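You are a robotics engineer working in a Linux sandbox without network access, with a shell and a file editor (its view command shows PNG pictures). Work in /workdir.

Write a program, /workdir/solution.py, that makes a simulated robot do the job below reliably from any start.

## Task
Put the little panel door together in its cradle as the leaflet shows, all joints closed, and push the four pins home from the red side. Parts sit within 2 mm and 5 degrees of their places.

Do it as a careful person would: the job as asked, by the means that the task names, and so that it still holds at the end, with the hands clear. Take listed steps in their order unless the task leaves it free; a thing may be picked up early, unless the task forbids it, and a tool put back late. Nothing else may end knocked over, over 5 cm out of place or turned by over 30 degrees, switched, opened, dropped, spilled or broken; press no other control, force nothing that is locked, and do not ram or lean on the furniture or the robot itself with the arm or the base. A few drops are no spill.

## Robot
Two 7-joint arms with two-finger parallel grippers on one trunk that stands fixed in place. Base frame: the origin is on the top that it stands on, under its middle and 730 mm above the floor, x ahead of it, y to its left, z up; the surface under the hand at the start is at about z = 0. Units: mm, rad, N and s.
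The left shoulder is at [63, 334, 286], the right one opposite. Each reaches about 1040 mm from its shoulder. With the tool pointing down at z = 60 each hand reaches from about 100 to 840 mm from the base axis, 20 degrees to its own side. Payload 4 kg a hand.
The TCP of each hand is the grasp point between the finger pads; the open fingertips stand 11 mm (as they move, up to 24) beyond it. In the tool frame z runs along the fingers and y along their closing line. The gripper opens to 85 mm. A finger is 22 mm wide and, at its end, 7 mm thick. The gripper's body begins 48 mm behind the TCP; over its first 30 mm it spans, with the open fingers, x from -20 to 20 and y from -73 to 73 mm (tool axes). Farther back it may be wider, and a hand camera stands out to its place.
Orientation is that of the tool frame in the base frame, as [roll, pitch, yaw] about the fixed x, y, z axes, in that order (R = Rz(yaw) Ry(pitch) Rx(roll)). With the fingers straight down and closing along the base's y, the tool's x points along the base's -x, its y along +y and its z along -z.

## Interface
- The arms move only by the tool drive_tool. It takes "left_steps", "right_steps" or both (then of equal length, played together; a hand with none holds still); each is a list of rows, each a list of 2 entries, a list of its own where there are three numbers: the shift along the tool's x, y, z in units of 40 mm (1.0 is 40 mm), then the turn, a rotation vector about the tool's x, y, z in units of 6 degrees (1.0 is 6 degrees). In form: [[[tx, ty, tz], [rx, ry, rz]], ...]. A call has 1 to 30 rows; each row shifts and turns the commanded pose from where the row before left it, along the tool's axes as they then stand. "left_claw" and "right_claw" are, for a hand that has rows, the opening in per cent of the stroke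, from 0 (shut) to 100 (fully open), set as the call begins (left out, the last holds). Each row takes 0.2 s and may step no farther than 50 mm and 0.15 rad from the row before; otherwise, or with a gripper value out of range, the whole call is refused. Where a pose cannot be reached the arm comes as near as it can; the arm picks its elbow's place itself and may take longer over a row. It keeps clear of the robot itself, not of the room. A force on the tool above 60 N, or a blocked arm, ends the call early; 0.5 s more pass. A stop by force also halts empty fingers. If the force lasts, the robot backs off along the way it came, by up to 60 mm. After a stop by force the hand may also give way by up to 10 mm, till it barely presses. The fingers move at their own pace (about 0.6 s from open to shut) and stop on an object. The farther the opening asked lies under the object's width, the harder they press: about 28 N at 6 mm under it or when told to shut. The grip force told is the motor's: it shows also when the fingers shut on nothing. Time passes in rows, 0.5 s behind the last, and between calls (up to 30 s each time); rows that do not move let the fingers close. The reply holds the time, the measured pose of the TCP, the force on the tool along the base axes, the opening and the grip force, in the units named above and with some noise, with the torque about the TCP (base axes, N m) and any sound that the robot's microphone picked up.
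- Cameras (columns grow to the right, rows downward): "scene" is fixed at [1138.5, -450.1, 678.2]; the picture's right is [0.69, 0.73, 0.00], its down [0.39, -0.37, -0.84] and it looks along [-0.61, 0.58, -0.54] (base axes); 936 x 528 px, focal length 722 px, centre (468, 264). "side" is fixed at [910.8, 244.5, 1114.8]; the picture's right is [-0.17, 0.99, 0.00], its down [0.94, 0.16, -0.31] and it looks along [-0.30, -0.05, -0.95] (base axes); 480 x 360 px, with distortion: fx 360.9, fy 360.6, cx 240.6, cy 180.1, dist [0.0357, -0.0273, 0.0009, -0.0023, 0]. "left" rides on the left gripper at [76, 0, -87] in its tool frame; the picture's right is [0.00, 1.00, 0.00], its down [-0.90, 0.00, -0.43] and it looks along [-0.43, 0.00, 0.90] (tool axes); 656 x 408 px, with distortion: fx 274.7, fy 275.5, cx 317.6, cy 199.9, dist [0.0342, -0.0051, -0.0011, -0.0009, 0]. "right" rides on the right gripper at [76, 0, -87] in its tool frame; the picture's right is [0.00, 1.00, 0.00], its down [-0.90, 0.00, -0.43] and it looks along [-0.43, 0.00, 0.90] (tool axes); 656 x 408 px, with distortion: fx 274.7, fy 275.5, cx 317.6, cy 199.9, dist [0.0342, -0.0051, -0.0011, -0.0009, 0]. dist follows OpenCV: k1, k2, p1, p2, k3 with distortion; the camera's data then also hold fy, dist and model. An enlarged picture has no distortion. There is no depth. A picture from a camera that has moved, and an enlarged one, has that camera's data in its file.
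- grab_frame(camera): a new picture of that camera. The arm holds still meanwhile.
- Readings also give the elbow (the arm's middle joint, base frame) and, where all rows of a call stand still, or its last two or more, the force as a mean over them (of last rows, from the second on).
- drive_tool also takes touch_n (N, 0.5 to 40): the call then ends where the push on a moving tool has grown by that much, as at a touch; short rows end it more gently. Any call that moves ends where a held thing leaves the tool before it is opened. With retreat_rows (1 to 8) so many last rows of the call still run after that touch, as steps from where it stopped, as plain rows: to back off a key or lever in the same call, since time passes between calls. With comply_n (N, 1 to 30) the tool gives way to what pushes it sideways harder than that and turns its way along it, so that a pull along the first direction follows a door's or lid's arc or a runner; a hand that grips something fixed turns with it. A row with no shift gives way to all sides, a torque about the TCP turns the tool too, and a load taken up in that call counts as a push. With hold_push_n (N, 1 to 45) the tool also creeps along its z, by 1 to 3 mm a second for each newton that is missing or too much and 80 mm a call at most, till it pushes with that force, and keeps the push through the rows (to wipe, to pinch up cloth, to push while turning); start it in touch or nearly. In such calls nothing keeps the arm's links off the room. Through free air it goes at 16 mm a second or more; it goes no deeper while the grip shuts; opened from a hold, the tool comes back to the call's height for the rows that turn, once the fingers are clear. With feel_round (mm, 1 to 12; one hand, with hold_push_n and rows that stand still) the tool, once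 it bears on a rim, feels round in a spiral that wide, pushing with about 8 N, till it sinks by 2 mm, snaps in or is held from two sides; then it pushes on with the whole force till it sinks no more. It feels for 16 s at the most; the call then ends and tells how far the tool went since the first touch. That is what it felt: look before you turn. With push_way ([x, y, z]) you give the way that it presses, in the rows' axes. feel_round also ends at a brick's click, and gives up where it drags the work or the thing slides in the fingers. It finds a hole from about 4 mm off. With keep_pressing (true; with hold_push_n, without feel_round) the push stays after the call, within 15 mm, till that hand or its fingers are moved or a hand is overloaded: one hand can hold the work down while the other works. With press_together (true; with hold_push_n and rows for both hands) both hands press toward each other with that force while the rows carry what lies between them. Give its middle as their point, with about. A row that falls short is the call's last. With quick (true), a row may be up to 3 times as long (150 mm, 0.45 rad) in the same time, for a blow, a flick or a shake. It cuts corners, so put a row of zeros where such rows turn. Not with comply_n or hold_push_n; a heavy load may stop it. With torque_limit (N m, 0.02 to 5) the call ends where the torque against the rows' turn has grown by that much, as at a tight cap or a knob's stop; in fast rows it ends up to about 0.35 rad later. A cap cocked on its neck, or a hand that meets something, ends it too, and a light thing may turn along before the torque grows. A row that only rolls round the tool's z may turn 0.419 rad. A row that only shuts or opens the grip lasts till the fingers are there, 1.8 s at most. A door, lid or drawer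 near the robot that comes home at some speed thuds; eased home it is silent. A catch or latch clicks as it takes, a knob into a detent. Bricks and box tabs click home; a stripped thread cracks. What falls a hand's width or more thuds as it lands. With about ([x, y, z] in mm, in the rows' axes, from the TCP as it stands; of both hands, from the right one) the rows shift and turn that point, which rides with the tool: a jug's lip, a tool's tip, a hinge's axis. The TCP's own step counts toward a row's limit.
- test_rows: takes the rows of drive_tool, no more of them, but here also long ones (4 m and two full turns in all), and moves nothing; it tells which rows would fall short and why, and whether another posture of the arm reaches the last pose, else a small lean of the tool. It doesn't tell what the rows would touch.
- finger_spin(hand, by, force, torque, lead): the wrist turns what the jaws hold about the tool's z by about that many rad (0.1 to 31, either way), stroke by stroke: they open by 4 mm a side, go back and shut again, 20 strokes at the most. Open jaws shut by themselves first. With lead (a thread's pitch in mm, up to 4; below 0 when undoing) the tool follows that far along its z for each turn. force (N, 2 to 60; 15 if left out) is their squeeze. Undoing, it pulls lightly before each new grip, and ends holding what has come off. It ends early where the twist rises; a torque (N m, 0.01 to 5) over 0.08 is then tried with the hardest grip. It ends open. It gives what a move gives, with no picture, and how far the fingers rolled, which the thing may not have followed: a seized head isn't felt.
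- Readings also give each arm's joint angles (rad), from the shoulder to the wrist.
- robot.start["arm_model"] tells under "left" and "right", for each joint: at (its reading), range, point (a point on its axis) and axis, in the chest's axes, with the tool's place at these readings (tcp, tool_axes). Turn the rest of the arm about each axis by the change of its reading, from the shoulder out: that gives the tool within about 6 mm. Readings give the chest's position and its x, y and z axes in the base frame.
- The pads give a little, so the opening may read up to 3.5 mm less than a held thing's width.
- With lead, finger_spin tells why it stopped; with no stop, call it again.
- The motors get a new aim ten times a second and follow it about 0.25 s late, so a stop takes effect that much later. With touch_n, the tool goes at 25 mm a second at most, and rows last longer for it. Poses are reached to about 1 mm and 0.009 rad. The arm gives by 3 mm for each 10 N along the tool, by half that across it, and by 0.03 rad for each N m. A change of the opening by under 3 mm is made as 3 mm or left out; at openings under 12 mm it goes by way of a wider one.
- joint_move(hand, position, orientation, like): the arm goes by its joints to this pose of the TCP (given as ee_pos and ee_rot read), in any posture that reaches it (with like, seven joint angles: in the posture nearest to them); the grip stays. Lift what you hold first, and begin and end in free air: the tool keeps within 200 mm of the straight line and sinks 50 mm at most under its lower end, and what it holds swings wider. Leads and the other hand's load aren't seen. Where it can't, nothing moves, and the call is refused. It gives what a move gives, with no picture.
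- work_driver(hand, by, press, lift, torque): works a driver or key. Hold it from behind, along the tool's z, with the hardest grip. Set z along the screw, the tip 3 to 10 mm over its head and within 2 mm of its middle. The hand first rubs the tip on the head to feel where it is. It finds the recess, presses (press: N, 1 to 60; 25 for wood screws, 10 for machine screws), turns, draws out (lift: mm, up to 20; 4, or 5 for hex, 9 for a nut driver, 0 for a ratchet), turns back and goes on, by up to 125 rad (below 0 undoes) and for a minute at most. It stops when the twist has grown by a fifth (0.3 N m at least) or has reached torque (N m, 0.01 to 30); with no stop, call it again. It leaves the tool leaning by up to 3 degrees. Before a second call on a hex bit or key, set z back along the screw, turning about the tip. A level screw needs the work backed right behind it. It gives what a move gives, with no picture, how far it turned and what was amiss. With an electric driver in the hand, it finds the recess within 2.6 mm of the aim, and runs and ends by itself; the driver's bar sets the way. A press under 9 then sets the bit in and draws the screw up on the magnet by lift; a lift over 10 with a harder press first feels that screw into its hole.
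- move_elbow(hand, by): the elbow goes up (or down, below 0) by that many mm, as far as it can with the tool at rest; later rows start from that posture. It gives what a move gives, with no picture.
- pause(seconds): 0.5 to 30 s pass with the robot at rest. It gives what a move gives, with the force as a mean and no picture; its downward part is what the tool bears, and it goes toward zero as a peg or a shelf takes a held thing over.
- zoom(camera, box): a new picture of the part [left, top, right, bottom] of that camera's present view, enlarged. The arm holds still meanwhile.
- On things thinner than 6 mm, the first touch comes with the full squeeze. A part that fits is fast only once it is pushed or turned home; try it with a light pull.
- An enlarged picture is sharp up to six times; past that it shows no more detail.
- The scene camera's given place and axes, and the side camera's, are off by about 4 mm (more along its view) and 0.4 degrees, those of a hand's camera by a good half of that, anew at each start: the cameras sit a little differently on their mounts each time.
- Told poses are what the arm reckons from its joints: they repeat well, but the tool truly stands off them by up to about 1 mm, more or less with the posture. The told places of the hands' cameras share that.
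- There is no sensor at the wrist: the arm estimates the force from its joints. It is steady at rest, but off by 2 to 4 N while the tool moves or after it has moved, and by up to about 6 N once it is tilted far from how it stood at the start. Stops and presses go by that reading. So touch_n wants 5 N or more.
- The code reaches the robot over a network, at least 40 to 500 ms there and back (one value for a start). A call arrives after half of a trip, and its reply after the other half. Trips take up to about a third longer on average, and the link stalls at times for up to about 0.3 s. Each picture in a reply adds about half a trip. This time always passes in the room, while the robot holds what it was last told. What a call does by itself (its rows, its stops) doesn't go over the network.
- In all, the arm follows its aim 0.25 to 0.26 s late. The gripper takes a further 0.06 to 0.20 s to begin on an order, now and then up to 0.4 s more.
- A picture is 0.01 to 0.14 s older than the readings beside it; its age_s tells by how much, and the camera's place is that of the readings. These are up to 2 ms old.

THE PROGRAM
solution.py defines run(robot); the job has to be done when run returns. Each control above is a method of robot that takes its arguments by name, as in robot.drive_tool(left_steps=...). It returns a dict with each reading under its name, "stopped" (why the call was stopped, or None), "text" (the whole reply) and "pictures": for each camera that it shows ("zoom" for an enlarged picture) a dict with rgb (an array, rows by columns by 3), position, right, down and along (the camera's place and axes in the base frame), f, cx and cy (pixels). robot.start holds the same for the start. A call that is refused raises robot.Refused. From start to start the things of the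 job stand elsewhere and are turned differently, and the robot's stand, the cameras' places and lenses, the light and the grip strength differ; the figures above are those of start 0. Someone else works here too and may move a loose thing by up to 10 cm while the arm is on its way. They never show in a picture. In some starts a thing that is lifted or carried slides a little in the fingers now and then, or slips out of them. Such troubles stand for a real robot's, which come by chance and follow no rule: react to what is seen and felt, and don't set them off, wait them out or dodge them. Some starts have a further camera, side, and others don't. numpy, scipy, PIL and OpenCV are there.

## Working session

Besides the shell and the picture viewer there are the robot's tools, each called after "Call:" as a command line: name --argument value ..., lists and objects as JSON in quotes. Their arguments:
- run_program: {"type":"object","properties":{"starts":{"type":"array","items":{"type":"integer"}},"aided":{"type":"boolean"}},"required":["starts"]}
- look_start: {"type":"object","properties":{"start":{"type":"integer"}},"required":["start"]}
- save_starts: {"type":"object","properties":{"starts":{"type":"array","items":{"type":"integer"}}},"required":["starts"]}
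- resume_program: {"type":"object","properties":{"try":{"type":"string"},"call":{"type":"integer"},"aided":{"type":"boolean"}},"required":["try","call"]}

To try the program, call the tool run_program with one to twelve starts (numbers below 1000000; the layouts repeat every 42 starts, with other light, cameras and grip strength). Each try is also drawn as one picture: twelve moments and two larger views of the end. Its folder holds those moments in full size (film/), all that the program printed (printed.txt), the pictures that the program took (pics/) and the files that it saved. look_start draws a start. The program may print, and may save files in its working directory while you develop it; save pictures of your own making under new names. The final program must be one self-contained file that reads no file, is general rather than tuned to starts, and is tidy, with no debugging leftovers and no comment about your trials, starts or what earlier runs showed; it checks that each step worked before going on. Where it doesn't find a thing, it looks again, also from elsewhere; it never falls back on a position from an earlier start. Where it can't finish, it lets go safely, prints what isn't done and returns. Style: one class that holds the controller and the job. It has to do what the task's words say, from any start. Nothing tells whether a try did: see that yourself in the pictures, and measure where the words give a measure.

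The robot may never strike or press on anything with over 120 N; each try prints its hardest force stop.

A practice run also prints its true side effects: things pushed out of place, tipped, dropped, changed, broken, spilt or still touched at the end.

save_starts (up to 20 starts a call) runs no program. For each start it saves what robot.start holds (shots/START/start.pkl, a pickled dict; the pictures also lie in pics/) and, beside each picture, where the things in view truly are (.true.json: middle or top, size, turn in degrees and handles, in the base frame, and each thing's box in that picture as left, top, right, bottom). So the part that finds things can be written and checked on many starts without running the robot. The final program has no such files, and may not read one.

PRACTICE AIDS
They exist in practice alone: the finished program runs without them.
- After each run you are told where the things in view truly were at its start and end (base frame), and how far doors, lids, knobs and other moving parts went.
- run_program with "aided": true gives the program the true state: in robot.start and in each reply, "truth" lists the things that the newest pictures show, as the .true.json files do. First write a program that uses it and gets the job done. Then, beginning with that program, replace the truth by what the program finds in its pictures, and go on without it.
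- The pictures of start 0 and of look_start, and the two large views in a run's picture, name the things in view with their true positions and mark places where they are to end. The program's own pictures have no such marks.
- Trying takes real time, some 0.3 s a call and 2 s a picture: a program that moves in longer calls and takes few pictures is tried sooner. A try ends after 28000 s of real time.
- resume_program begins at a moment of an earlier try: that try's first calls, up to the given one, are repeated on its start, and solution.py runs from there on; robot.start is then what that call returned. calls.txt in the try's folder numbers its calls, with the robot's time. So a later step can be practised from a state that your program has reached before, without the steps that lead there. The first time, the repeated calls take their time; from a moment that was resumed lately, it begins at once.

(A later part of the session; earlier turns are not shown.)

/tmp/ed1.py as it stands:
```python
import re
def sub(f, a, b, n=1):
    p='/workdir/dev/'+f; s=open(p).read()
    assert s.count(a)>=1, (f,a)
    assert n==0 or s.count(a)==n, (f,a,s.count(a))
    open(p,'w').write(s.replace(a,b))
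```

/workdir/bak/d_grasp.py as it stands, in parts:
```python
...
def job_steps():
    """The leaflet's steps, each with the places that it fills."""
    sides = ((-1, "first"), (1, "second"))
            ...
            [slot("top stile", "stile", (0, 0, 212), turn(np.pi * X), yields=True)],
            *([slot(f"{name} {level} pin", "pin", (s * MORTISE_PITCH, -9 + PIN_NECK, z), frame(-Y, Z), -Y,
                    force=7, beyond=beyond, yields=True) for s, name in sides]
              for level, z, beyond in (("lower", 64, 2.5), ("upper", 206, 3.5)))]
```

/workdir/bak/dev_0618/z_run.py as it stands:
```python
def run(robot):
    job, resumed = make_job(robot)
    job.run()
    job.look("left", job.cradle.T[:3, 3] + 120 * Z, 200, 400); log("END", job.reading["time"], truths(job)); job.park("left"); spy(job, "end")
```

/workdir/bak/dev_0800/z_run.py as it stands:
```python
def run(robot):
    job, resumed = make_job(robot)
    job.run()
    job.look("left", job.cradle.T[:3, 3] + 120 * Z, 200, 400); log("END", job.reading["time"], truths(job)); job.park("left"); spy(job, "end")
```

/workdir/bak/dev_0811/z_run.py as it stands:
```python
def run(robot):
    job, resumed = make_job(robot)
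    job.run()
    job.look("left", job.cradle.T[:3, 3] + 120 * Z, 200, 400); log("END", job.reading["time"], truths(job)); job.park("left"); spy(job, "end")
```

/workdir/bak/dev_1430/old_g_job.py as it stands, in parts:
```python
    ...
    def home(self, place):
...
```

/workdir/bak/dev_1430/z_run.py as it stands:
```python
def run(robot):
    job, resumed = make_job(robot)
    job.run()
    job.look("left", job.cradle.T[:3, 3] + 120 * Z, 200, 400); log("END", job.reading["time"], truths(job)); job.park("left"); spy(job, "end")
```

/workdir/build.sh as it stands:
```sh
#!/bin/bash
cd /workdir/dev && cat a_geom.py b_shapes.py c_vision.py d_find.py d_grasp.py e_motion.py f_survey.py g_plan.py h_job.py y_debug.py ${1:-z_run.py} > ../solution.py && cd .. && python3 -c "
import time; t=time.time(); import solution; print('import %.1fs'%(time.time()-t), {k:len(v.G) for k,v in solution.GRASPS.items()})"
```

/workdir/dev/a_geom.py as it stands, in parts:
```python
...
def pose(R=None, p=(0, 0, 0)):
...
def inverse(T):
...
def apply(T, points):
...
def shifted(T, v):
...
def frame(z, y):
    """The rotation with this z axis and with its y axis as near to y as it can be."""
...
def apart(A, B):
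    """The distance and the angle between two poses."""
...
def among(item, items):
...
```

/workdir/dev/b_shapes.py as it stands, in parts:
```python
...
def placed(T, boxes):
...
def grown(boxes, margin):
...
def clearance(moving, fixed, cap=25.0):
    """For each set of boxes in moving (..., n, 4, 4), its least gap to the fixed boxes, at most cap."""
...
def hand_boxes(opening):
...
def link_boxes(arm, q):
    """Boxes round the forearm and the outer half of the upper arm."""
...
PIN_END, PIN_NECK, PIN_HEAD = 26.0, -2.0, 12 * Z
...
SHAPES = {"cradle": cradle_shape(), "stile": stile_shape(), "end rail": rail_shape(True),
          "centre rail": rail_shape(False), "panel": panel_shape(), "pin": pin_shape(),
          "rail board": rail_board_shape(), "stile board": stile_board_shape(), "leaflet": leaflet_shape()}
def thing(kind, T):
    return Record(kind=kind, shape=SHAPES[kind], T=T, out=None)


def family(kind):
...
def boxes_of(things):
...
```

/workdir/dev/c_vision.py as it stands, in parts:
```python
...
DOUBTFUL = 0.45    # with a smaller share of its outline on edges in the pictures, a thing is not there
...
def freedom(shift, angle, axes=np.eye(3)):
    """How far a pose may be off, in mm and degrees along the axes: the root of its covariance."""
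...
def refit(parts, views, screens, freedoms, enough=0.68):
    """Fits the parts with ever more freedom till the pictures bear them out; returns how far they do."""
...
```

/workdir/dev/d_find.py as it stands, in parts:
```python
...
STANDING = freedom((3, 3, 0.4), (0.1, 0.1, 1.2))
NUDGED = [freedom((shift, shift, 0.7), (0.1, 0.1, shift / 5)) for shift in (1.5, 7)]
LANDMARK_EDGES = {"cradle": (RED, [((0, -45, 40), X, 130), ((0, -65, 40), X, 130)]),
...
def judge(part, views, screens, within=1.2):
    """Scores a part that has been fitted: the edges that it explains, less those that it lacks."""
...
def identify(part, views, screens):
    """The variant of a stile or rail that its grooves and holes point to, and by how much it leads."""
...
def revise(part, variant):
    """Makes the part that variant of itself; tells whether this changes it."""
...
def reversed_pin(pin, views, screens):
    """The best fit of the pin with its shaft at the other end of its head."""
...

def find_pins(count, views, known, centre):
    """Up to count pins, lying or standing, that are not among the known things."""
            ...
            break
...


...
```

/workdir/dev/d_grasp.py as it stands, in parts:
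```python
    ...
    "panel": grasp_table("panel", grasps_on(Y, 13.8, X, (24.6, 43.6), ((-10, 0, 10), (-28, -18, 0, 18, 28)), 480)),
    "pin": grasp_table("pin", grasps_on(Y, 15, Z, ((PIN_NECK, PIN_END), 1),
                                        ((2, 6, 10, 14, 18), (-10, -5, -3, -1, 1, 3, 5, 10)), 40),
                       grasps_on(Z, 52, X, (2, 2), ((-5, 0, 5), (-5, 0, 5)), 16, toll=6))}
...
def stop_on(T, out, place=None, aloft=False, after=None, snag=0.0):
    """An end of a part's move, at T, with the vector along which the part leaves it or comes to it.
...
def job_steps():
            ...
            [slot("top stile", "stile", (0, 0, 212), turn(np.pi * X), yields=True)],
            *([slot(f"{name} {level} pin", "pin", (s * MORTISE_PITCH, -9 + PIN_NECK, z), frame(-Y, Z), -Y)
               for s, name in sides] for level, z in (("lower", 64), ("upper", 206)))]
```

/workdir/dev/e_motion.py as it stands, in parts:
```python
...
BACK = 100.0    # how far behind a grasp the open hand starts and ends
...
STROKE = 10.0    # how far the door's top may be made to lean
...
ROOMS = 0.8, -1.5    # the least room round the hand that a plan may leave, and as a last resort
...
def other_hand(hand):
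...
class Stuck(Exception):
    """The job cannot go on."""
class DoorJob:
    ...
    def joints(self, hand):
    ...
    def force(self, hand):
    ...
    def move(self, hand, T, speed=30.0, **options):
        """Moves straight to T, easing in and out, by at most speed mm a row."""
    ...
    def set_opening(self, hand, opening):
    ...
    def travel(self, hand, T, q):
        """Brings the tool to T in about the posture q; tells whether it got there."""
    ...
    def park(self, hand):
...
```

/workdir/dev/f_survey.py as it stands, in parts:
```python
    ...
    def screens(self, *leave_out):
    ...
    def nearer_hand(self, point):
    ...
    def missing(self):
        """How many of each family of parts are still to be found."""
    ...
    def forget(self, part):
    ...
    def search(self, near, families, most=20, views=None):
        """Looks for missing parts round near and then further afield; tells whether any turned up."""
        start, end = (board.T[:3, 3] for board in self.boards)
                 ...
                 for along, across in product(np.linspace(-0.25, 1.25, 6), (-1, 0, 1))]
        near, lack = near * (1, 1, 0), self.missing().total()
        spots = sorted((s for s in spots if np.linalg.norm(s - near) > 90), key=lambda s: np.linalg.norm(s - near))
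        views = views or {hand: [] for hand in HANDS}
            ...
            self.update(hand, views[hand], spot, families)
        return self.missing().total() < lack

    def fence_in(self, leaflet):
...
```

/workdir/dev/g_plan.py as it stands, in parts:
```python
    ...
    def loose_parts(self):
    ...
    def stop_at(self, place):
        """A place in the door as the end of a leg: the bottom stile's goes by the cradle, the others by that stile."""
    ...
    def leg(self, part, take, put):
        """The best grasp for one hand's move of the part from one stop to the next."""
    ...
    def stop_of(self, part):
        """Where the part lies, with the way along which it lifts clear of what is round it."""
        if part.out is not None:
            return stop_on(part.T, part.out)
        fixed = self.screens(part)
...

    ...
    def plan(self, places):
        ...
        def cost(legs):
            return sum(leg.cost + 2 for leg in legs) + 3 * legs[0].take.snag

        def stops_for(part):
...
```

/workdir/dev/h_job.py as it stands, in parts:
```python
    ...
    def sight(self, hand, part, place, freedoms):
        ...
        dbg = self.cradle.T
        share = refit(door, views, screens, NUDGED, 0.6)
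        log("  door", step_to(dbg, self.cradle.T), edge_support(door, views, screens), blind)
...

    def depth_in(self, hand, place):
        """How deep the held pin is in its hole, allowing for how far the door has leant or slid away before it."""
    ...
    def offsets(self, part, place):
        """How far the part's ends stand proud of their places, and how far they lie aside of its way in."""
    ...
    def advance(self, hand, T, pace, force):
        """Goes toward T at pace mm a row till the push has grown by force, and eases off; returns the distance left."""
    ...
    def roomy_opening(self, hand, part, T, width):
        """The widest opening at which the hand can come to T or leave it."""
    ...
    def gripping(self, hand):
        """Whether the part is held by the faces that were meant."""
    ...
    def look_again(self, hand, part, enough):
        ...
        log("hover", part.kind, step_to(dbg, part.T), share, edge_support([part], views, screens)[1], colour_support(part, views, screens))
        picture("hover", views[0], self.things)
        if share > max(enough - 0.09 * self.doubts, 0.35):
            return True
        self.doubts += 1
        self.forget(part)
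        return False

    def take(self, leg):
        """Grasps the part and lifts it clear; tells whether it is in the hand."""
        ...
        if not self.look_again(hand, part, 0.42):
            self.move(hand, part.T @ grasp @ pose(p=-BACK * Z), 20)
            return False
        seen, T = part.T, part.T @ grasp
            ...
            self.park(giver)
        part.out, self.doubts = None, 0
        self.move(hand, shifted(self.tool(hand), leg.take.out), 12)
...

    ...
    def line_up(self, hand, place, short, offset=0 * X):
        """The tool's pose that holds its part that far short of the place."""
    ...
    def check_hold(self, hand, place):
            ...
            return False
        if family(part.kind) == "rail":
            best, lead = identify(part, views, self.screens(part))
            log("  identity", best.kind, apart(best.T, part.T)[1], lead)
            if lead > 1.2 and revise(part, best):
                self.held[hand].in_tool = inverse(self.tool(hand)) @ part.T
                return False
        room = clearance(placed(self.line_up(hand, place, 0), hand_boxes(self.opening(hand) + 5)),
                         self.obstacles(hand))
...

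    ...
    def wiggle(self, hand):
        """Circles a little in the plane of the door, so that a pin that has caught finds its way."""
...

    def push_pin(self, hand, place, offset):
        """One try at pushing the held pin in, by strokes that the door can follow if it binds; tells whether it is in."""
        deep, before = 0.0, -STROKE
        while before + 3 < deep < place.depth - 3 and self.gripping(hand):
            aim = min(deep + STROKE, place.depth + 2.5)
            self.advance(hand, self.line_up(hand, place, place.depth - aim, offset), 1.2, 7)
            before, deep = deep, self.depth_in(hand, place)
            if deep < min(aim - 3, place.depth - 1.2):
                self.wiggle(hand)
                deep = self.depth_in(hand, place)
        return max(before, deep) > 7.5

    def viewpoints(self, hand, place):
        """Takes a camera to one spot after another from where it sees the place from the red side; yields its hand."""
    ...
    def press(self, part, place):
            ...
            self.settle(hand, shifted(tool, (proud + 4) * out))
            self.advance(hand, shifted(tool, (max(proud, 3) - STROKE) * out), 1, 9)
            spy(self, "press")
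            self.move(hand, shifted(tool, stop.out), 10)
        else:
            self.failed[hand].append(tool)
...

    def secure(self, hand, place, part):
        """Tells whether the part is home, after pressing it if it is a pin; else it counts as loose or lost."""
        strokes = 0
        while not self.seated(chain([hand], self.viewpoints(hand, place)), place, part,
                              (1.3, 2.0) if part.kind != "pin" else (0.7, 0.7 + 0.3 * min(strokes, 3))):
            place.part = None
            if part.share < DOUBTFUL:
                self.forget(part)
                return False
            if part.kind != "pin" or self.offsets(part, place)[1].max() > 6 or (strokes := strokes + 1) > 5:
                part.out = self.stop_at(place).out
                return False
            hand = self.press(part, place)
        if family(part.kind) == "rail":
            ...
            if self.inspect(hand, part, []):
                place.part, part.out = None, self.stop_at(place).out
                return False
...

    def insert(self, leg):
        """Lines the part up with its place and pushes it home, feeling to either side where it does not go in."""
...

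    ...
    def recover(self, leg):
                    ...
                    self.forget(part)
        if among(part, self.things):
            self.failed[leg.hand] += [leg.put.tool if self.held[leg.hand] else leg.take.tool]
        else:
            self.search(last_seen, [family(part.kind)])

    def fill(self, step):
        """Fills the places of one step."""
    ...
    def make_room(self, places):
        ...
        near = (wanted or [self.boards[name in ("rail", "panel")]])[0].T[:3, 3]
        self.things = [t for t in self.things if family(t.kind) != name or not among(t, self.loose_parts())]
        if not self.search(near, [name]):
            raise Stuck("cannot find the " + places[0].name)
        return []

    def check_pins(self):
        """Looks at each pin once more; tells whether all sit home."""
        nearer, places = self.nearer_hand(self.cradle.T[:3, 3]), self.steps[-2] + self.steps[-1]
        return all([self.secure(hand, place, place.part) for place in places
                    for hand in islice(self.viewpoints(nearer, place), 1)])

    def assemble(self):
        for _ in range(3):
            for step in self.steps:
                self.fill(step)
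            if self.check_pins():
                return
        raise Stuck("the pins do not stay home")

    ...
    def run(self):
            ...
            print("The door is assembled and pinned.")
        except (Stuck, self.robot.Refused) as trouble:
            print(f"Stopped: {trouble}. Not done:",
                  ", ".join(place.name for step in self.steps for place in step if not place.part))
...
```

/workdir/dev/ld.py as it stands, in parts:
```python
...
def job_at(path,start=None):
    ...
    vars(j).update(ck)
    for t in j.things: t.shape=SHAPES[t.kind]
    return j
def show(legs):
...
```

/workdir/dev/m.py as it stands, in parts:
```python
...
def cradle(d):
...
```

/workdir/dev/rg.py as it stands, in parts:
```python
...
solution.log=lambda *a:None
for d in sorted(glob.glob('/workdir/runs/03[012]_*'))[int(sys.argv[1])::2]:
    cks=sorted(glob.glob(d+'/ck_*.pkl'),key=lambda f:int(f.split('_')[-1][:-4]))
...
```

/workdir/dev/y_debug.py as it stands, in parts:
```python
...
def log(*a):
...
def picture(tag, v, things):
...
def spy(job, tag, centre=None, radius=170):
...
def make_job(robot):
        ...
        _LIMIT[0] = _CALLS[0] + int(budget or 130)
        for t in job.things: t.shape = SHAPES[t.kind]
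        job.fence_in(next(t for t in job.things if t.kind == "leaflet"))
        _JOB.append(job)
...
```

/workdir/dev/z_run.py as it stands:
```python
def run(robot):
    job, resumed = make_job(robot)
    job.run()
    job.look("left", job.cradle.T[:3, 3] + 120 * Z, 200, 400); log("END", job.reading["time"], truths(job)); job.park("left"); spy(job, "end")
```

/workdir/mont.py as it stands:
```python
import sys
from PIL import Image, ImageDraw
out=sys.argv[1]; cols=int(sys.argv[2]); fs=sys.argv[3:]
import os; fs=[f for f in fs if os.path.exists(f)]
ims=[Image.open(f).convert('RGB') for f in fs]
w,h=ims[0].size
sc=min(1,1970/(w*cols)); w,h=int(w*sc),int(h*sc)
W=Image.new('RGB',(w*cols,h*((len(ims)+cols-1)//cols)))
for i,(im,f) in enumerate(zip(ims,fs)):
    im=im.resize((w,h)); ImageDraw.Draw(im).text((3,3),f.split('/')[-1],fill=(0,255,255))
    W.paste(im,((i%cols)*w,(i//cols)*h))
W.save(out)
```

```bash
cd /workdir && mkdir -p bak/dev_1500 && cp dev/[a-hyz]_*.py bak/dev_1500/ && python3 - <<'E'
exec(open('/tmp/ed1.py').read())
# door height freedom
sub('d_find.py','''NUDGED = [freedom((shift, shift, 0.7), (0.1, 0.1, shift / 5)) for shift in (1.5, 7)]''',
'''NUDGED = [freedom((shift, shift, rise), (0.1, 0.1, shift / 5)) for shift, rise in ((1.5, 0.7), (2.5, 2.5), (7, 1.5))]''')
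sub('h_job.py','share = refit(door, views, screens, NUDGED, 0.6)','share = refit(door, views, screens, NUDGED, 0.72)')
# reversal
sub('d_find.py','''def find_pins(count''','''def turned_round(part, views, screens):
    """Corrects a pin that the views clearly show to lie the other way round; tells whether they do."""
    if part.kind != "pin":
        return False
    same, other = thing("pin", part.T), reversed_pin(part, views, screens)
    return other.score > judge(same, views, screens) + 6 and other.share > max(same.share, 0.7) and revise(part, other)


def find_pins(count''')
sub('h_job.py','''        picture("hover", views[0], self.things)
        if share >''','''        picture("hover", views[0], self.things)
        if turned_round(part, views, screens):
            log("REVERSED at hover")
            return False
        if share >''')
sub('h_job.py','''            self.move(hand, part.T @ grasp @ pose(p=-BACK * Z), 20)
            return False''','''            self.move(hand, self.tool(hand) @ pose(p=(45 - BACK) * Z), 20)
            return False''')
sub('h_job.py','''        if family(part.kind) == "rail":
            best, lead = identify(part, views, self.screens(part))
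            log("  identity", best.kind, apart(best.T, part.T)[1], lead)
            if lead > 1.2 and revise(part, best):
                self.held[hand].in_tool = inverse(self.tool(hand)) @ part.T
                return False
''','''        best, lead = identify(part, views, self.screens(part)) if family(part.kind) == "rail" else (part, 0)
        if lead > 1.2 and revise(part, best) or turned_round(part, views, self.screens(part)):
            log("REVERSED in hand", part.kind)
            self.held[hand].in_tool = inverse(self.tool(hand)) @ part.T
            return False
''')
# deeper pin grasps
sub('d_grasp.py','''((PIN_NECK, PIN_END), 1),
                                        ((2, 6, 10, 14, 18), (-10, -5, -3, -1, 1, 3, 5, 10)), 40),''','''((PIN_NECK, PIN_END), 3),
                                        ((2, 6, 10, 14, 18), (-10, -5, -3, -1, 1, 3, 5, 10)), 120),''')
sub('d_grasp.py','''frame(-Y, Z), -Y)
               for s, name in sides] for level, z in (("lower", 64), ("upper", 206)))]''','''frame(-Y, Z), -Y,
                    yields=level == "upper") for s, name in sides] for level, z in (("lower", 64), ("upper", 206)))]''')
# stuck_in
sub('b_shapes.py','T=T, out=None)','T=T, stuck_in=None)')
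sub('g_plan.py','''        if part.out is not None:
            return stop_on(part.T, part.out)''','''        if part.stuck_in:
            return stop_on(part.T, self.stop_at(part.stuck_in).out)''')
sub('h_job.py','part.out, self.doubts = None, 0','part.stuck_in, self.doubts = None, 0')
sub('h_job.py','''        strokes = 0
        while not''','''        strokes, part.stuck_in = 0, None
        while not''')
sub('h_job.py','''            place.part = None
            if part.share < DOUBTFUL:
                self.forget(part)
                return False
            if part.kind != "pin" or self.offsets(part, place)[1].max() > 6 or (strokes := strokes + 1) > 5:
                part.out = self.stop_at(place).out
                return False
''','''            place.part, (tip_aside, head_aside) = None, self.offsets(part, place)[1]
            if part.share < DOUBTFUL or part.kind == "pin" and tip_aside > 6:
                self.forget(part)
                return False
            if part.kind != "pin" or head_aside > 11 or (strokes := strokes + 1) > 5:
                part.stuck_in = place
                return False
''')
sub('h_job.py','place.part, part.out = None, self.stop_at(place).out','place.part, part.stuck_in = None, place')
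sub('h_job.py','''    def insert(self, leg):''','''    def review(self, place):
        """Takes a fresh look at a place and secures what is in it; tells whether that is home."""
        if not place.part:
            self.things.append(thing(place.kind, self.stop_at(place).T))
        part = place.part or self.things[-1]
        for hand in self.viewpoints(self.nearer_hand(self.cradle.T[:3, 3]), place):
            return self.secure(hand, place, part)
        if not place.part:
            self.forget(part)
        return bool(place.part)

    def insert(self, leg):''')
sub('h_job.py','''        if among(part, self.things):
            self.failed[leg.hand] += [leg.put.tool if self.held[leg.hand] else leg.take.tool]
        else:
            self.search(last_seen, [family(part.kind)])
''','''        self.failed[leg.hand] += [leg.put.tool if self.held[leg.hand] else leg.take.tool] * among(part, self.things)
        if not among(part, self.things):
            if part.stuck_in:
                self.review(part.stuck_in)
            self.search(last_seen, [family(part.kind)])
''')
sub('h_job.py','''        self.things = [t for t in self.things if family(t.kind) != name or not among(t, self.loose_parts())]
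        if not self.search(near, [name]):
            raise Stuck("cannot find the " + places[0].name)
        return []

    def check_pins(self):
        """Looks at each pin once more; tells whether all sit home."""
        nearer, places = self.nearer_hand(self.cradle.T[:3, 3]), self.steps[-2] + self.steps[-1]
        return all([self.secure(hand, place, place.part) for place in places
                    for hand in islice(self.viewpoints(nearer, place), 1)])

    def assemble(self):
        for _ in range(3):
            for step in self.steps:
                self.fill(step)
            if self.check_pins():
                return
''','''        stuck_in = [part.stuck_in for part in wanted if part.stuck_in]
        self.things = [t for t in self.things if family(t.kind) != name or not among(t, self.loose_parts())]
        lack = self.missing().total()
        for place in stuck_in:
            self.review(place)
        self.search(near, [name])
        if self.missing().total() == lack and not (name == "pin" and any(map(self.review, places))):
            raise Stuck("cannot find the " + places[0].name)
        return []

    def assemble(self):
        for _ in range(3):
            for step in self.steps:
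                self.fill(step)
            if all([self.review(place) for place in self.steps[-2] + self.steps[-1]]):
                return
''')
sub('f_survey.py','''further afield; tells whether any turned up."""''','''further afield."""''')
sub('f_survey.py','''        near, lack = near * (1, 1, 0), self.missing().total()
''','''        near = near * (1, 1, 0)
''')
sub('f_survey.py','''        return self.missing().total() < lack
''','')
# bonus for parts on the cradle
sub('g_plan.py','''            return sum(leg.cost + 2 for leg in legs) + 3 * legs[0].take.snag
''','''            on_cradle = clearance(boxes_of([legs[0].part]), boxes_of([self.cradle])) < 3
            return sum(leg.cost + 2 for leg in legs) + 3 * legs[0].take.snag - 6 * on_cradle
''')
# bracing
sub('h_job.py','''    def push_pin(self, hand, place, offset):
        """One try at pushing the held pin in, by strokes that the door can follow if it binds; tells whether it is in."""
        deep, before = 0.0, -STROKE
        while before + 3 < deep < place.depth - 3 and self.gripping(hand):
            aim = min(deep + STROKE, place.depth + 2.5)
            self.advance(hand, self.line_up(hand, place, place.depth - aim, offset), 1.2, 7)
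            before, deep = deep, self.depth_in(hand, place)
            if deep < min(aim - 3, place.depth - 1.2):
                self.wiggle(hand)
                deep = self.depth_in(hand, place)
        return max(before, deep) > 7.5
''','''    @contextmanager
    def backing(self, hand, place):
        """Has the other hand stand astride the top stile, to back the door against this one; gives whether it does."""
        helper, stile, stop = other_hand(hand), self.steps[-3][0].part, self.stop_at(place)
        stroke = placed(shifted(self.tool(hand), np.outer((-0.5, 0, 0.5), stop.out)), hand_boxes(self.opening(hand)))
        crowd = grown(np.concatenate([*stroke, link_boxes(self.arms[hand], self.joints(hand))]), 15)
        self.least_room = ROOMS[0]
        access = self.access(helper, stile, stop_on(stile.T, Z), crowd=crowd)
        cost = access.total + np.linalg.norm(access.tool[:, :3, 3] - stop.T[:3, 3], axis=1) / 25
        tool, width = access.tool[cost.argmin()], access.table.width[cost.argmin()]
        log("BRACE", place.name, helper, cost.min(), apply(inverse(self.cradle.T), tool[:3, 3]), tool[:3, 2] @ self.cradle.T[:3, :3])
        if not (np.isfinite(cost.min()) and self.travel(helper, tool @ pose(p=-BACK * Z), access.q[cost.argmin()])):
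            yield False
            return
        opening = self.roomy_opening(helper, stile, tool, width)
        self.set_opening(helper, opening)
        self.advance(helper, tool @ pose(p=-45 * Z), 5, 8)
        if astride := self.advance(helper, tool, 4, 8) < 4:
            self.set_opening(helper, width + 2.5)
        log("  astride", astride, self.opening(helper), self.force(helper))
        spy(self, "brace")
        yield astride
        self.set_opening(helper, opening)
        self.move(helper, self.tool(helper) @ pose(p=-BACK * Z), 20)
        self.park(helper)

    def strokes(self, hand, place, offset, deep, force):
        """Pushes the held pin on from that depth, by strokes that the door can follow if it binds; returns its depth."""
        before = -STROKE
        while before + 3 < deep < place.depth - 3 and self.gripping(hand):
            aim = min(deep + STROKE, place.depth + 2.5)
            self.advance(hand, self.line_up(hand, place, place.depth - aim, offset), 1.2, force)
            before, deep = deep, self.depth_in(hand, place)
            if deep < min(aim - 3, place.depth - 1.2):
                self.wiggle(hand)
                deep = self.depth_in(hand, place)
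        return max(before, deep)

    def push_pin(self, hand, place, offset):
        """One try at pushing the held pin in, with the door backed if it leans away; tells whether the pin is in."""
        deep = self.strokes(hand, place, offset, 0.0, 7)
        if place.yields and deep < place.depth - 4 and self.gripping(hand):
            self.move(hand, self.line_up(hand, place, place.depth - deep, offset), 2)
            with self.backing(hand, place) as backed:
                deep = self.strokes(hand, place, offset, deep, 12) if backed else deep
        return deep > 7.5
''')
sub('h_job.py','''            self.advance(hand, shifted(tool, (max(proud, 3) - STROKE) * out), 1, 9)
            spy(self, "press")
            self.move(hand, shifted(tool, stop.out), 10)
''','''            with self.backing(hand, place) if place.yields and proud > 4.5 else nullcontext(False) as backed:
                self.advance(hand, shifted(tool, (-4 if backed else max(proud, 3) - STROKE) * out), 1, 9 + 3 * backed)
                spy(self, "press")
                self.move(hand, shifted(tool, stop.out / 2), 10)
            self.move(hand, shifted(tool, stop.out), 10)
''')
E
head -20 dev/a_geom.py; grep -n "islice\|\.out\b" dev/[a-h]_*.py | grep -v "stop.out\|take.out\|put.out\|place.out"; grep -n "def among" -A3 dev/a_geom.py
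```

```text
"""Assembles the little panel door in its cradle and pins it from the red side.

Lengths are in mm, angles in rad, poses are 4 x 4 matrices in the robot's base frame.
"""
from collections import Counter
from itertools import chain, combinations, islice, product
from types import SimpleNamespace as Record

import cv2
import numpy as np
from scipy.sparse.csgraph import dijkstra
from scipy.spatial import ConvexHull
from scipy.spatial.transform import Rotation

X, Y, Z = np.eye(3)
DEG = np.pi / 180
HANDS = ("left", "right")


# ---------------------------------------------------------------- poses
dev/a_geom.py:6:from itertools import chain, combinations, islice, product
dev/g_plan.py:84:            return stop_on(part.T, self.stop_at(part.stuck_in).out)
90:def among(item, items):
91-    return any(item is other for other in items)
92-
93-
```

```bash
cd /workdir && python3 - <<'E'
exec(open('/tmp/ed1.py').read())
sub('a_geom.py','''from itertools import chain, combinations, islice, product
''','''from contextlib import contextmanager, nullcontext
from itertools import chain, combinations, product
''')
sub('h_job.py','''        self.failed[leg.hand] += [leg.put.tool if self.held[leg.hand] else leg.take.tool] * among(part, self.things)
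        if not among(part, self.things):
            if part.stuck_in:
                self.review(part.stuck_in)
            self.search(last_seen, [family(part.kind)])
''','''        if among(part, self.things):
            self.failed[leg.hand].append(leg.put.tool if self.held[leg.hand] else leg.take.tool)
            return
        if part.stuck_in:
            self.review(part.stuck_in)
        self.search(last_seen, [family(part.kind)])
''')
sub('h_job.py','self.missing().total() == lack','self.missing().total() >= lack')
sub('y_debug.py','''        for t in job.things: t.shape = SHAPES[t.kind]
''','''        for t in job.things: t.shape = SHAPES[t.kind]; vars(t).setdefault("stuck_in", None)
        for p in job.steps[-1]: p.yields = True
''')
sub('ld.py','''    for t in j.things: t.shape=SHAPES[t.kind]
''','''    for t in j.things: t.shape=SHAPES[t.kind]; vars(t).setdefault("stuck_in", None)
''')
sub('h_job.py','''        except (Stuck, self.robot.Refused) as trouble:
''','''        except Exception as trouble:
            log("EXCEPTION", __import__("traceback").format_exc())
''')
E
./build.sh; sed -i 's/03\[012\]_/03[24]_/' dev/rg.py; ls runs/034_start57/ck_* runs/034_start65/ck_*; grep -E "CHECKPOINT|RETRY|PRESS" runs/034_start65/log.txt | cut -c1-100; cat resume.txt | tail -3; cd dev; (timeout 560 python3 rg.py 0 > /tmp/rg0.txt 2>&1 & timeout 560 python3 rg.py 1 > /tmp/rg1.txt 2>&1; wait); cat /tmp/rg0.txt /tmp/rg1.txt
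```

```text
import 3.2s {'stile': 752, 'end rail': 1092, 'centre rail': 546, 'panel': 104, 'pin': 710}
runs/034_start57/ck_142.pkl
runs/034_start57/ck_213.pkl
runs/034_start57/ck_286.pkl
runs/034_start57/ck_320.pkl
runs/034_start57/ck_351.pkl
runs/034_start57/ck_385.pkl
runs/034_start57/ck_422.pkl
runs/034_start57/ck_462.pkl
runs/034_start57/ck_507.pkl
runs/034_start57/ck_626.pkl
runs/034_start57/ck_67.pkl
runs/034_start57/ck_695.pkl
runs/034_start57/ck_802.pkl
runs/034_start57/ck_99.pkl
runs/034_start65/ck_137.pkl
runs/034_start65/ck_177.pkl
runs/034_start65/ck_252.pkl
runs/034_start65/ck_286.pkl
runs/034_start65/ck_317.pkl
runs/034_start65/ck_348.pkl
runs/034_start65/ck_386.pkl
runs/034_start65/ck_421.pkl
runs/034_start65/ck_460.pkl
runs/034_start65/ck_526.pkl
runs/034_start65/ck_67.pkl
runs/034_start65/ck_670.pkl
runs/034_start65/ck_99.pkl
67 CHECKPOINT survey 170.80
99 CHECKPOINT bottom stile 221.40
137 CHECKPOINT centre rail 297.60
177 CHECKPOINT centre rail 365.50
252 CHECKPOINT second end rail 507.40
286 CHECKPOINT first panel 560.80
317 CHECKPOINT second panel 608.20
348 CHECKPOINT top stile 657.10
386 CHECKPOINT first lower pin 717.70
421 CHECKPOINT second lower pin 772.30
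460 CHECKPOINT first upper pin 835.90
526 CHECKPOINT first upper pin 1009.40
670 CHECKPOINT first upper pin 1406.30
/workdir/runs/023_start3/ck_140.pkl
/workdir/runs/024_start3/ck_150.pkl
/workdir/runs/028_start16/ck_219.pkl:130
032_start42 0.81/0 0.81/0 pins 4 0.67 P0.68,0.64 0.77/2 0.75/1 0.74/2 
032_start44 0.86/0 0.87/0 pins 4 0.70 P0.60,0.59 0.70/1 0.72/1 0.69/1 
032_start49 0.88/0 0.89/0 pins 4 0.74 P0.61,0.62 0.79/1 0.75/1 0.75/2 
032_start51 0.84/2 0.86/2 pins 4 0.73 P0.67,0.68 0.79/1 0.78/1 0.78/0 
032_start53 0.90/2 0.92/2 pins 4 0.77 P0.67,0.70 0.84/1 0.79/1 0.83/1 
032_start55 0.84/0 0.85/0 pins 4 0.72 P0.71,0.66 0.79/1 0.79/1 0.77/1 
034_start50 0.84/0 0.88/0 pins 4 0.74 P0.77,0.77 0.87/0 0.81/1 0.79/0 
034_start57 0.84/0 0.81/0 pins 4 0.74 P0.59,0.60 0.73/2 0.69/1 0.72/1 
034_start59 0.77/0 0.81/0 pins 4 0.70 P0.63,0.62 0.79/1 0.79/1 0.75/1 
034_start61 0.87/0 0.89/0 pins 4 0.74 P0.63,0.64 0.75/1 0.81/2 0.73/1 
034_start63 0.83/0 0.85/0 pins 4 0.72 P0.71,0.70 0.86/1 0.81/1 0.80/1 
034_start65 0.89/0 0.87/0 pins 4 0.79 P0.77,0.76 0.82/1 0.78/0 0.81/1 
032_start43 0.89/2 0.88/10 pins 4 0.71 P0.56,0.59 0.69/1 0.68/1 0.72/1 
032_start47 0.78/4 0.81/4 pins 4 0.73 P0.67,0.68 0.77/2 0.78/1 0.76/1 
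032_start50 0.85/0 0.89/0 pins 4 0.75 P0.78,0.78 0.89/1 0.81/1 0.81/0 
032_start54 0.87/0 0.85/0 pins 4 0.73 P0.70,0.67 0.79/0 0.81/1 0.83/0 
032_start56 0.91/1 0.89/0 pins 4 0.74 P0.69,0.65 0.82/1 0.77/1 0.80/1 
034_start52 0.88/0 0.92/0 pins 4 0.75 P0.68,0.66 0.76/1 0.80/1 0.80/0 
034_start58 0.66/0 0.64/0 pins 4 0.58 P0.63,0.66 0.75/1 0.68/1 0.77/1 
034_start60 0.90/0 0.90/0 pins 4 0.78 P0.59,0.60 0.77/1 0.72/1 0.60/2 
034_start62 0.86/0 0.87/0 pins 4 0.75 P0.70,0.66 0.77/2 0.77/2 0.75/2 
034_start64 0.87/0 0.88/0 pins 4 0.72 P0.63,0.62 0.67/1 0.68/1 0.67/1 
034_start67 0.84/0 0.82/0 pins 4 0.71 P0.67,0.64 0.78/1 0.72/0 0.80/1 
```

```bash
cd /workdir && echo "/workdir/runs/034_start57/ck_507.pkl:130" >> resume.txt; sed -n 505,510p runs/034_start57/calls.txt | cut -c1-150
```

```text
505 958.8 s joint_move
506 960.2 s drive_tool
507 960.5 s zoom
508 961.8 s drive_tool
509 965.0 s drive_tool
510 965.2 s zoom
```

Call:
resume_program --try "034_start57" --call 507 --aided true

```text
start 57: the program ran to its end; ended at 1116 s after 92 calls; force stops 0; side effects: none; picture: runs/035_start57/film.png
truly, at the start (base frame, mm): door cradle middle [510.0, 180.0, 32.0], turned 90.0 degrees; oak stile middle [539.0, -34.0, 27.0], turned -177.0 degrees; oak stile middle [543.0, -104.0, 27.0], turned -177.0 degrees; drawbore pin middle [621.0, -157.0, 16.0], turned -81.0 degrees; drawbore pin middle [540.0, -69.0, 16.0], turned -69.0 degrees; drawbore pin middle [445.0, -9.0, 16.0], turned 106.0 degrees; drawbore pin middle [665.0, -245.0, 26.0], turned -64.0 degrees; oak end rail middle [605.0, 597.0, 18.0], turned -104.0 degrees; oak centre rail middle [498.0, 609.0, 18.0], turned -179.0 degrees; oak end rail middle [401.0, 420.0, 18.0],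 turned 6.0 degrees; raised walnut panel middle [650.0, 445.0, 78.0], turned 90.0 degrees; raised walnut panel middle [555.0, 525.0, 78.0], turned 90.0 degrees; door leaflet middle [260.0, 196.0, 133.0], turned 90.0 degrees; stile and pin board middle [544.0, -118.0, 18.0], turned 93.0 degrees; rail and panel board middle [550.0, 485.0, 25.0], turned 90.0 degrees
truly, at the end (base frame, mm): door cradle middle [509.0, 180.0, 32.0], turned 90.0 degrees; oak stile middle [510.0, 181.0, 57.0], turned -90.0 degrees; oak stile middle [509.0, 181.0, 211.0], turned -90.0 degrees; drawbore pin middle [520.0, 298.0, 205.0], turned 95.0 degrees; drawbore pin middle [520.0, 298.0, 63.0], turned 93.0 degrees; drawbore pin middle [521.0, 64.0, 205.0], turned -76.0 degrees; drawbore pin middle [522.0, 64.0, 63.0], turned -88.0 degrees; oak end rail middle [509.0, 298.0, 134.0], turned -90.0 degrees; oak centre rail middle [509.0, 181.0, 134.0], turned 90.0 degrees; oak end rail middle [510.0, 64.0, 134.0], turned 90.0 degrees; raised walnut panel middle [509.0, 240.0, 134.0], turned 91.0 degrees; raised walnut panel middle [510.0, 123.0, 134.0], turned 91.0 degrees; black star knob middle [415.0, -605.0, 14.0], turned -90.0 degrees; new featherboard middle [316.0, -505.0, 7.0], turned 176.0 degrees; rail and panel board middle [550.0, 485.0, 25.0], turned 90.0 degrees
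The door is assembled and pinned.
```

```bash
cd /workdir; grep -vE "^[0-9]+ +(scene|door|part|board)" runs/035_start57/log.txt | cut -c1-200; ls runs/035_start57/s_*
```

```text
507 PLAN second upper pin ((right None [8.0 2.5 0.5] 52 [-0.1 0.1 -1.0] [0.0 0.0 -1.0]) (left second upper pin [0.3 1.1 0.5] 15 [0.0 0.0 -1.0] [0.0 -0.7 -0.7])) 0.80 959.70
510 hover pin [-0.8 -0.4 -0.2][0.5 -2.6 3.6] 0.87 82.42 0.70
512     advance True 0.37 [1.8 1.3 2.6] 75.10
513 hover pin [-0.1 0.4 0.4][0.4 -0.3 0.6] 0.88 79.77 0.70
517     advance True 0.63 [2.4 0.3 1.7] 75.10
518 closed [-0.5 -0.6 0.1][-0.3 0.1 -0.0] 52.20 [0.6 0.6 1.7]
527     advance True 0.31 [-0.2 0.1 1.2] 52.20
528     advance False 3.69 [1.2 1.0 3.1] 52.20
536 hover pin [2.2 -1.4 -0.5][0.4 0.7 -1.9] 0.79 86.82 0.67
538     advance True 0.40 [-0.7 0.7 1.0] 37.70
539 hover pin [-0.4 -0.2 -0.4][0.5 0.0 -0.2] 0.82 87.88 0.68
543     advance True 0.62 [-2.2 -0.5 0.9] 37.70
544 closed [0.3 0.3 0.3][0.2 0.0 0.1] 14.80 [-2.2 -0.5 0.9]
551   room 7.51
552     advance True 1.22 [-0.2 1.1 -0.8] 14.80
558     advance True 0.82 [0.9 0.7 -0.5] 14.80
560   depth 5.29 nominal 10.75 0.68 st[1,0,57]/0 st[1,4,211]/178 pi[119,-24,206]/90 pi[118,-11,63]/92 pi[-115,-9,205
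563   depth 10.97 nominal 10.76 0.70 st[1,-1,57]/0 st[2,-2,212]/180 pi[119,-24,206]/91 pi[118,-11,63]/92 pi[-115,-13,
564     advance True 0.71 [-0.6 1.2 -2.0] 14.80
566   depth 13.66 nominal 20.56 0.67 st[1,0,57]/1 st[1,5,211]/178 pi[119,-14,206]/90 pi[118,-11,63]/91 pi[-115,-8,205
569   depth 20.96 nominal 20.61 0.70 st[1,-1,57]/0 st[2,-2,212]/180 pi[119,-14,207]/90 pi[118,-12,63]/92 pi[-115,-13,
570     advance True 0.80 [1.0 0.2 -1.0] 14.80
572   depth 22.49 nominal 26.92 0.66 st[1,-1,57]/1 st[2,3,212]/179 pi[119,-8,206]/90 pi[118,-11,63]/92 pi[-114,-10,20
575   depth 24.04 nominal 26.41 0.67 st[1,-1,57]/0 st[2,1,211]/180 pi[119,-8,206]/90 pi[118,-11,63]/92 pi[-115,-13,20
579 RESULT second upper pin 0.87 0.22 ([0.2 0.2] [0.9 1.4]) st[1,-1,57]/0 st[1,-1,211]/180 pi[118,-12,205]/92 pi[118,-11,63]/92 pi[-116,-13,205]/92 pi[-116,-13,63]/92 ra[118,-1,134]/180 ra[1,-1,134]/0
579 CHECKPOINT second upper pin 1076.20
583 RESULT first lower pin 0.86 0.52 ([0.5 0.4] [2.2 1.4]) st[1,-1,57]/0 st[1,-1,211]/180 pi[118,-12,205]/92 pi[118,-11,63]/92 pi[-116,-13,205]/92 pi[-116,-13,63]/92 ra[118,0,134]/180 ra[1,0,134]/0 ra
587 RESULT second lower pin 0.79 0.15 ([-0.1 -0.2] [1.5 1.3]) st[1,-1,57]/0 st[1,-1,211]/180 pi[118,-12,205]/92 pi[118,-11,63]/92 pi[-116,-13,205]/92 pi[-116,-13,63]/92 ra[118,-1,134]/180 ra[1,-1,134]
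591 RESULT first upper pin 0.85 0.53 ([0.5 0.5] [1.6 1.1]) st[1,-1,57]/0 st[1,0,211]/180 pi[118,-11,205]/92 pi[118,-11,63]/92 pi[-116,-12,205]/92 pi[-116,-13,63]/92 ra[118,0,134]/180 ra[1,0,134]/0 ra[
594 RESULT second upper pin 0.85 0.13 ([0.1 0.1] [0.7 1.0]) st[1,-1,57]/0 st[1,-1,211]/180 pi[118,-12,205]/92 pi[118,-11,63]/92 pi[-116,-13,205]/92 pi[-116,-13,63]/92 ra[118,-1,134]/180 ra[1,0,134]/0 
597 END 1112.00 st[1,-1,57]/0 st[1,-1,211]/180 pi[118,-12,205]/92 pi[118,-11,63]/92 pi[-116,-13,205]/92 pi[-116,-13,63]/92 ra[118,-1,134]/180 ra[1,0,134]/0 ra[-116,-1,134]/0 pa[60,-1,134]/0 pa[-57,-1,
runs/035_start57/s_598_end.jpg
```

```bash
cd /workdir && cat > dev/z_brace.py <<'E'
_strokes = DoorJob.strokes
def _forced(self, hand, place, offset, deep, force):
    if place.yields and (force == 7 or place.name.startswith("second")):
        self.advance(hand, self.line_up(hand, place, place.depth - deep - 9, offset), 1.2, force)
        return self.depth_in(hand, place)
    return _strokes(self, hand, place, offset, deep, force)
if int(_os.getcwd().split("start")[-1] if "start" in _os.getcwd() else 0) in (57, 65, 69, 85, 87): DoorJob.strokes = _forced
E
cat dev/z_run.py >> dev/z_brace.py; ./build.sh z_brace.py; echo "/workdir/runs/034_start57/ck_507.pkl:105" >> resume.txt
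```

```text
import 2.0s {'stile': 752, 'end rail': 1092, 'centre rail': 546, 'panel': 104, 'pin': 710}
```

Call:
resume_program --try "034_start57" --call 507 --aided true

```text
start 57: the program crashed; ended at 1147 s after 105 calls; force stops 0; side effects: door pin0 is still touched; picture: runs/036_start57/film.png
truly, at the start (base frame, mm): door cradle middle [510.0, 180.0, 32.0], turned 90.0 degrees; oak stile middle [539.0, -34.0, 27.0], turned -177.0 degrees; oak stile middle [543.0, -104.0, 27.0], turned -177.0 degrees; drawbore pin middle [621.0, -157.0, 16.0], turned -81.0 degrees; drawbore pin middle [540.0, -69.0, 16.0], turned -69.0 degrees; drawbore pin middle [445.0, -9.0, 16.0], turned 106.0 degrees; drawbore pin middle [665.0, -245.0, 26.0], turned -64.0 degrees; oak end rail middle [605.0, 597.0, 18.0], turned -104.0 degrees; oak centre rail middle [498.0, 609.0, 18.0], turned -179.0 degrees; oak end rail middle [401.0, 420.0, 18.0], turned 6.0 degrees; raised walnut panel middle [650.0, 445.0, 78.0], turned 90.0 degrees; raised walnut panel middle [555.0, 525.0, 78.0], turned 90.0 degrees; door leaflet middle [260.0, 196.0, 133.0], turned 90.0 degrees; stile and pin board middle [544.0, -118.0, 18.0], turned 93.0 degrees; rail and panel board middle [550.0, 485.0, 25.0], turned 90.0 degrees
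truly, at the end (base frame, mm): door cradle middle [509.0, 180.0, 32.0], turned 90.0 degrees; oak stile middle [509.0, 181.0, 57.0], turned -90.0 degrees; oak stile middle [500.0, 181.0, 211.0], turned -89.0 degrees; drawbore pin middle [533.0, 301.0, 209.0], turned 91.0 degrees; drawbore pin middle [520.0, 298.0, 63.0], turned 91.0 degrees; drawbore pin middle [513.0, 65.0, 206.0], turned -101.0 degrees; drawbore pin middle [521.0, 64.0, 63.0], turned -89.0 degrees; oak end rail middle [503.0, 298.0, 134.0], turned -90.0 degrees; oak centre rail middle [505.0, 181.0, 134.0], turned 90.0 degrees; oak end rail middle [506.0, 64.0, 134.0], turned 91.0 degrees; raised walnut panel middle [504.0, 240.0, 134.0], turned 91.0 degrees; raised walnut panel middle [505.0, 123.0, 134.0], turned 91.0 degrees; rail and panel board middle [550.0, 485.0, 25.0], turned 90.0 degrees; door leaflet middle [260.0, 196.0, 133.0], turned 90.0 degrees; black star knob middle [415.0, -605.0, 14.0], turned -90.0 degrees; new featherboard middle [316.0, -505.0, 7.0], turned 176.0 degrees
too many calls
```

```bash
cd /workdir; awk '$1>548' runs/036_start57/log.txt | cut -c1-200; ls runs/036_start57/s_*; python3 mont.py /tmp/m.jpg 2 runs/036_start57/s_*
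```

```text
551   door [2.7 1.5 1.4][0.1 -0.2 0.0] (0.74 323.57) False
551   scene [-2.9 -1.6 -1.4][0.1 0.2 0.2] 0.76 571.11
551   part [1.7 -1.3 -0.8][-0.0 -1.5 1.4] ((0.84 50.19) (0.54 6.63))
551   room 7.20
552     advance True 0.40 [0.4 1.8 -0.3] 14.80
554   door [-0.8 0.0 1.3][-0.1 -0.0 -0.2] (0.68 709.76) False
554   scene [0.8 0.0 -1.2][0.1 0.0 0.2] 0.77 664.79
554   part [-0.3 -0.1 -0.0][0.0 -0.4 0.2] ((0.83 46.73) (0.47 5.98))
558 TRUTH-OFF oak stile [499.0 181.0 211.0] -89.00 176 10.14
558     advance True 0.62 [1.2 0.3 -1.1] 14.80
560   depth -2.11 nominal 8.46 0.70 st[1,0,57]/2 st[1,9,211]/176 pi[120,-25,207]/91 pi[118,-11,63]/90 pi[-116,-4,206
561 BRACE second upper pin right 5.05 [43.8 -0.3 234.1] [0.7 0.0 -0.7]
565     advance True 0.29 [2.2 0.0 1.7] 41.10
566     advance True 0.54 [0.9 1.0 1.5] 41.10
567   astride True 20.00 [-0.3 0.4 0.1]
569     advance True 2.46 [6.6 1.1 -2.1] 14.80
572   depth -1.65 nominal 3.29 0.65 st[1,0,57]/1 st[2,2,211]/180 pi[122,-30,208]/90 pi[118,-11,63]/91 pi[-115,-13,20
576 RETRY second upper pin
579     advance True 0.50 [-0.7 0.7 -0.6] 14.80
581   door [0.5 -0.1 -0.2][-0.0 -0.0 0.1] (0.70 706.64) False
581   scene [-0.7 -0.2 -0.4][0.0 0.0 -0.1] 0.76 658.09
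581   part [0.7 -0.4 -0.6][0.0 -0.3 0.1] ((0.85 46.57) (0.51 6.62))
585     advance True 0.47 [2.5 1.4 0.3] 14.80
587   depth -2.03 nominal 9.09 0.67 st[1,0,57]/2 st[1,9,211]/176 pi[121,-24,208]/92 pi[118,-11,63]/90 pi[-115,-5,206
588 BRACE second upper pin right 5.05 [43.8 -0.3 234.1] [0.7 0.0 -0.7]
592     advance True 1.18 [0.0 1.0 1.0] 41.40
593     advance True 1.05 [0.4 -0.2 1.3] 41.40
594   astride True 20.40 [1.4 0.5 1.1]
596     advance True 2.90 [7.5 0.9 -1.8] 14.80
599   depth -2.10 nominal 2.85 0.64 st[1,0,57]/1 st[2,2,212]/179 pi[121,-30,209]/90 pi[118,-11,63]/91 pi[-115,-12,20
603 RETRY second upper pin
606     advance True 0.97 [-0.7 1.2 -1.1] 14.80
608   door [-0.1 0.1 0.1][-0.0 0.0 -0.0] (0.70 708.97) False
608   scene [-0.0 -0.2 -0.4][-0.0 -0.0 0.0] 0.77 666.26
608   part [-0.2 -0.0 -0.2][0.0 -0.3 0.2] ((0.82 46.78) (0.46 6.65))
612 TRUTH-OFF oak stile [500.0 181.0 211.0] -89.00 176 9.50
612     advance True 0.60 [1.0 1.9 -0.1] 14.80
runs/036_start57/s_567_brace.jpg
runs/036_start57/s_576_second_upper_pin.jpg
runs/036_start57/s_594_brace.jpg
runs/036_start57/s_603_second_upper_pin.jpg
```

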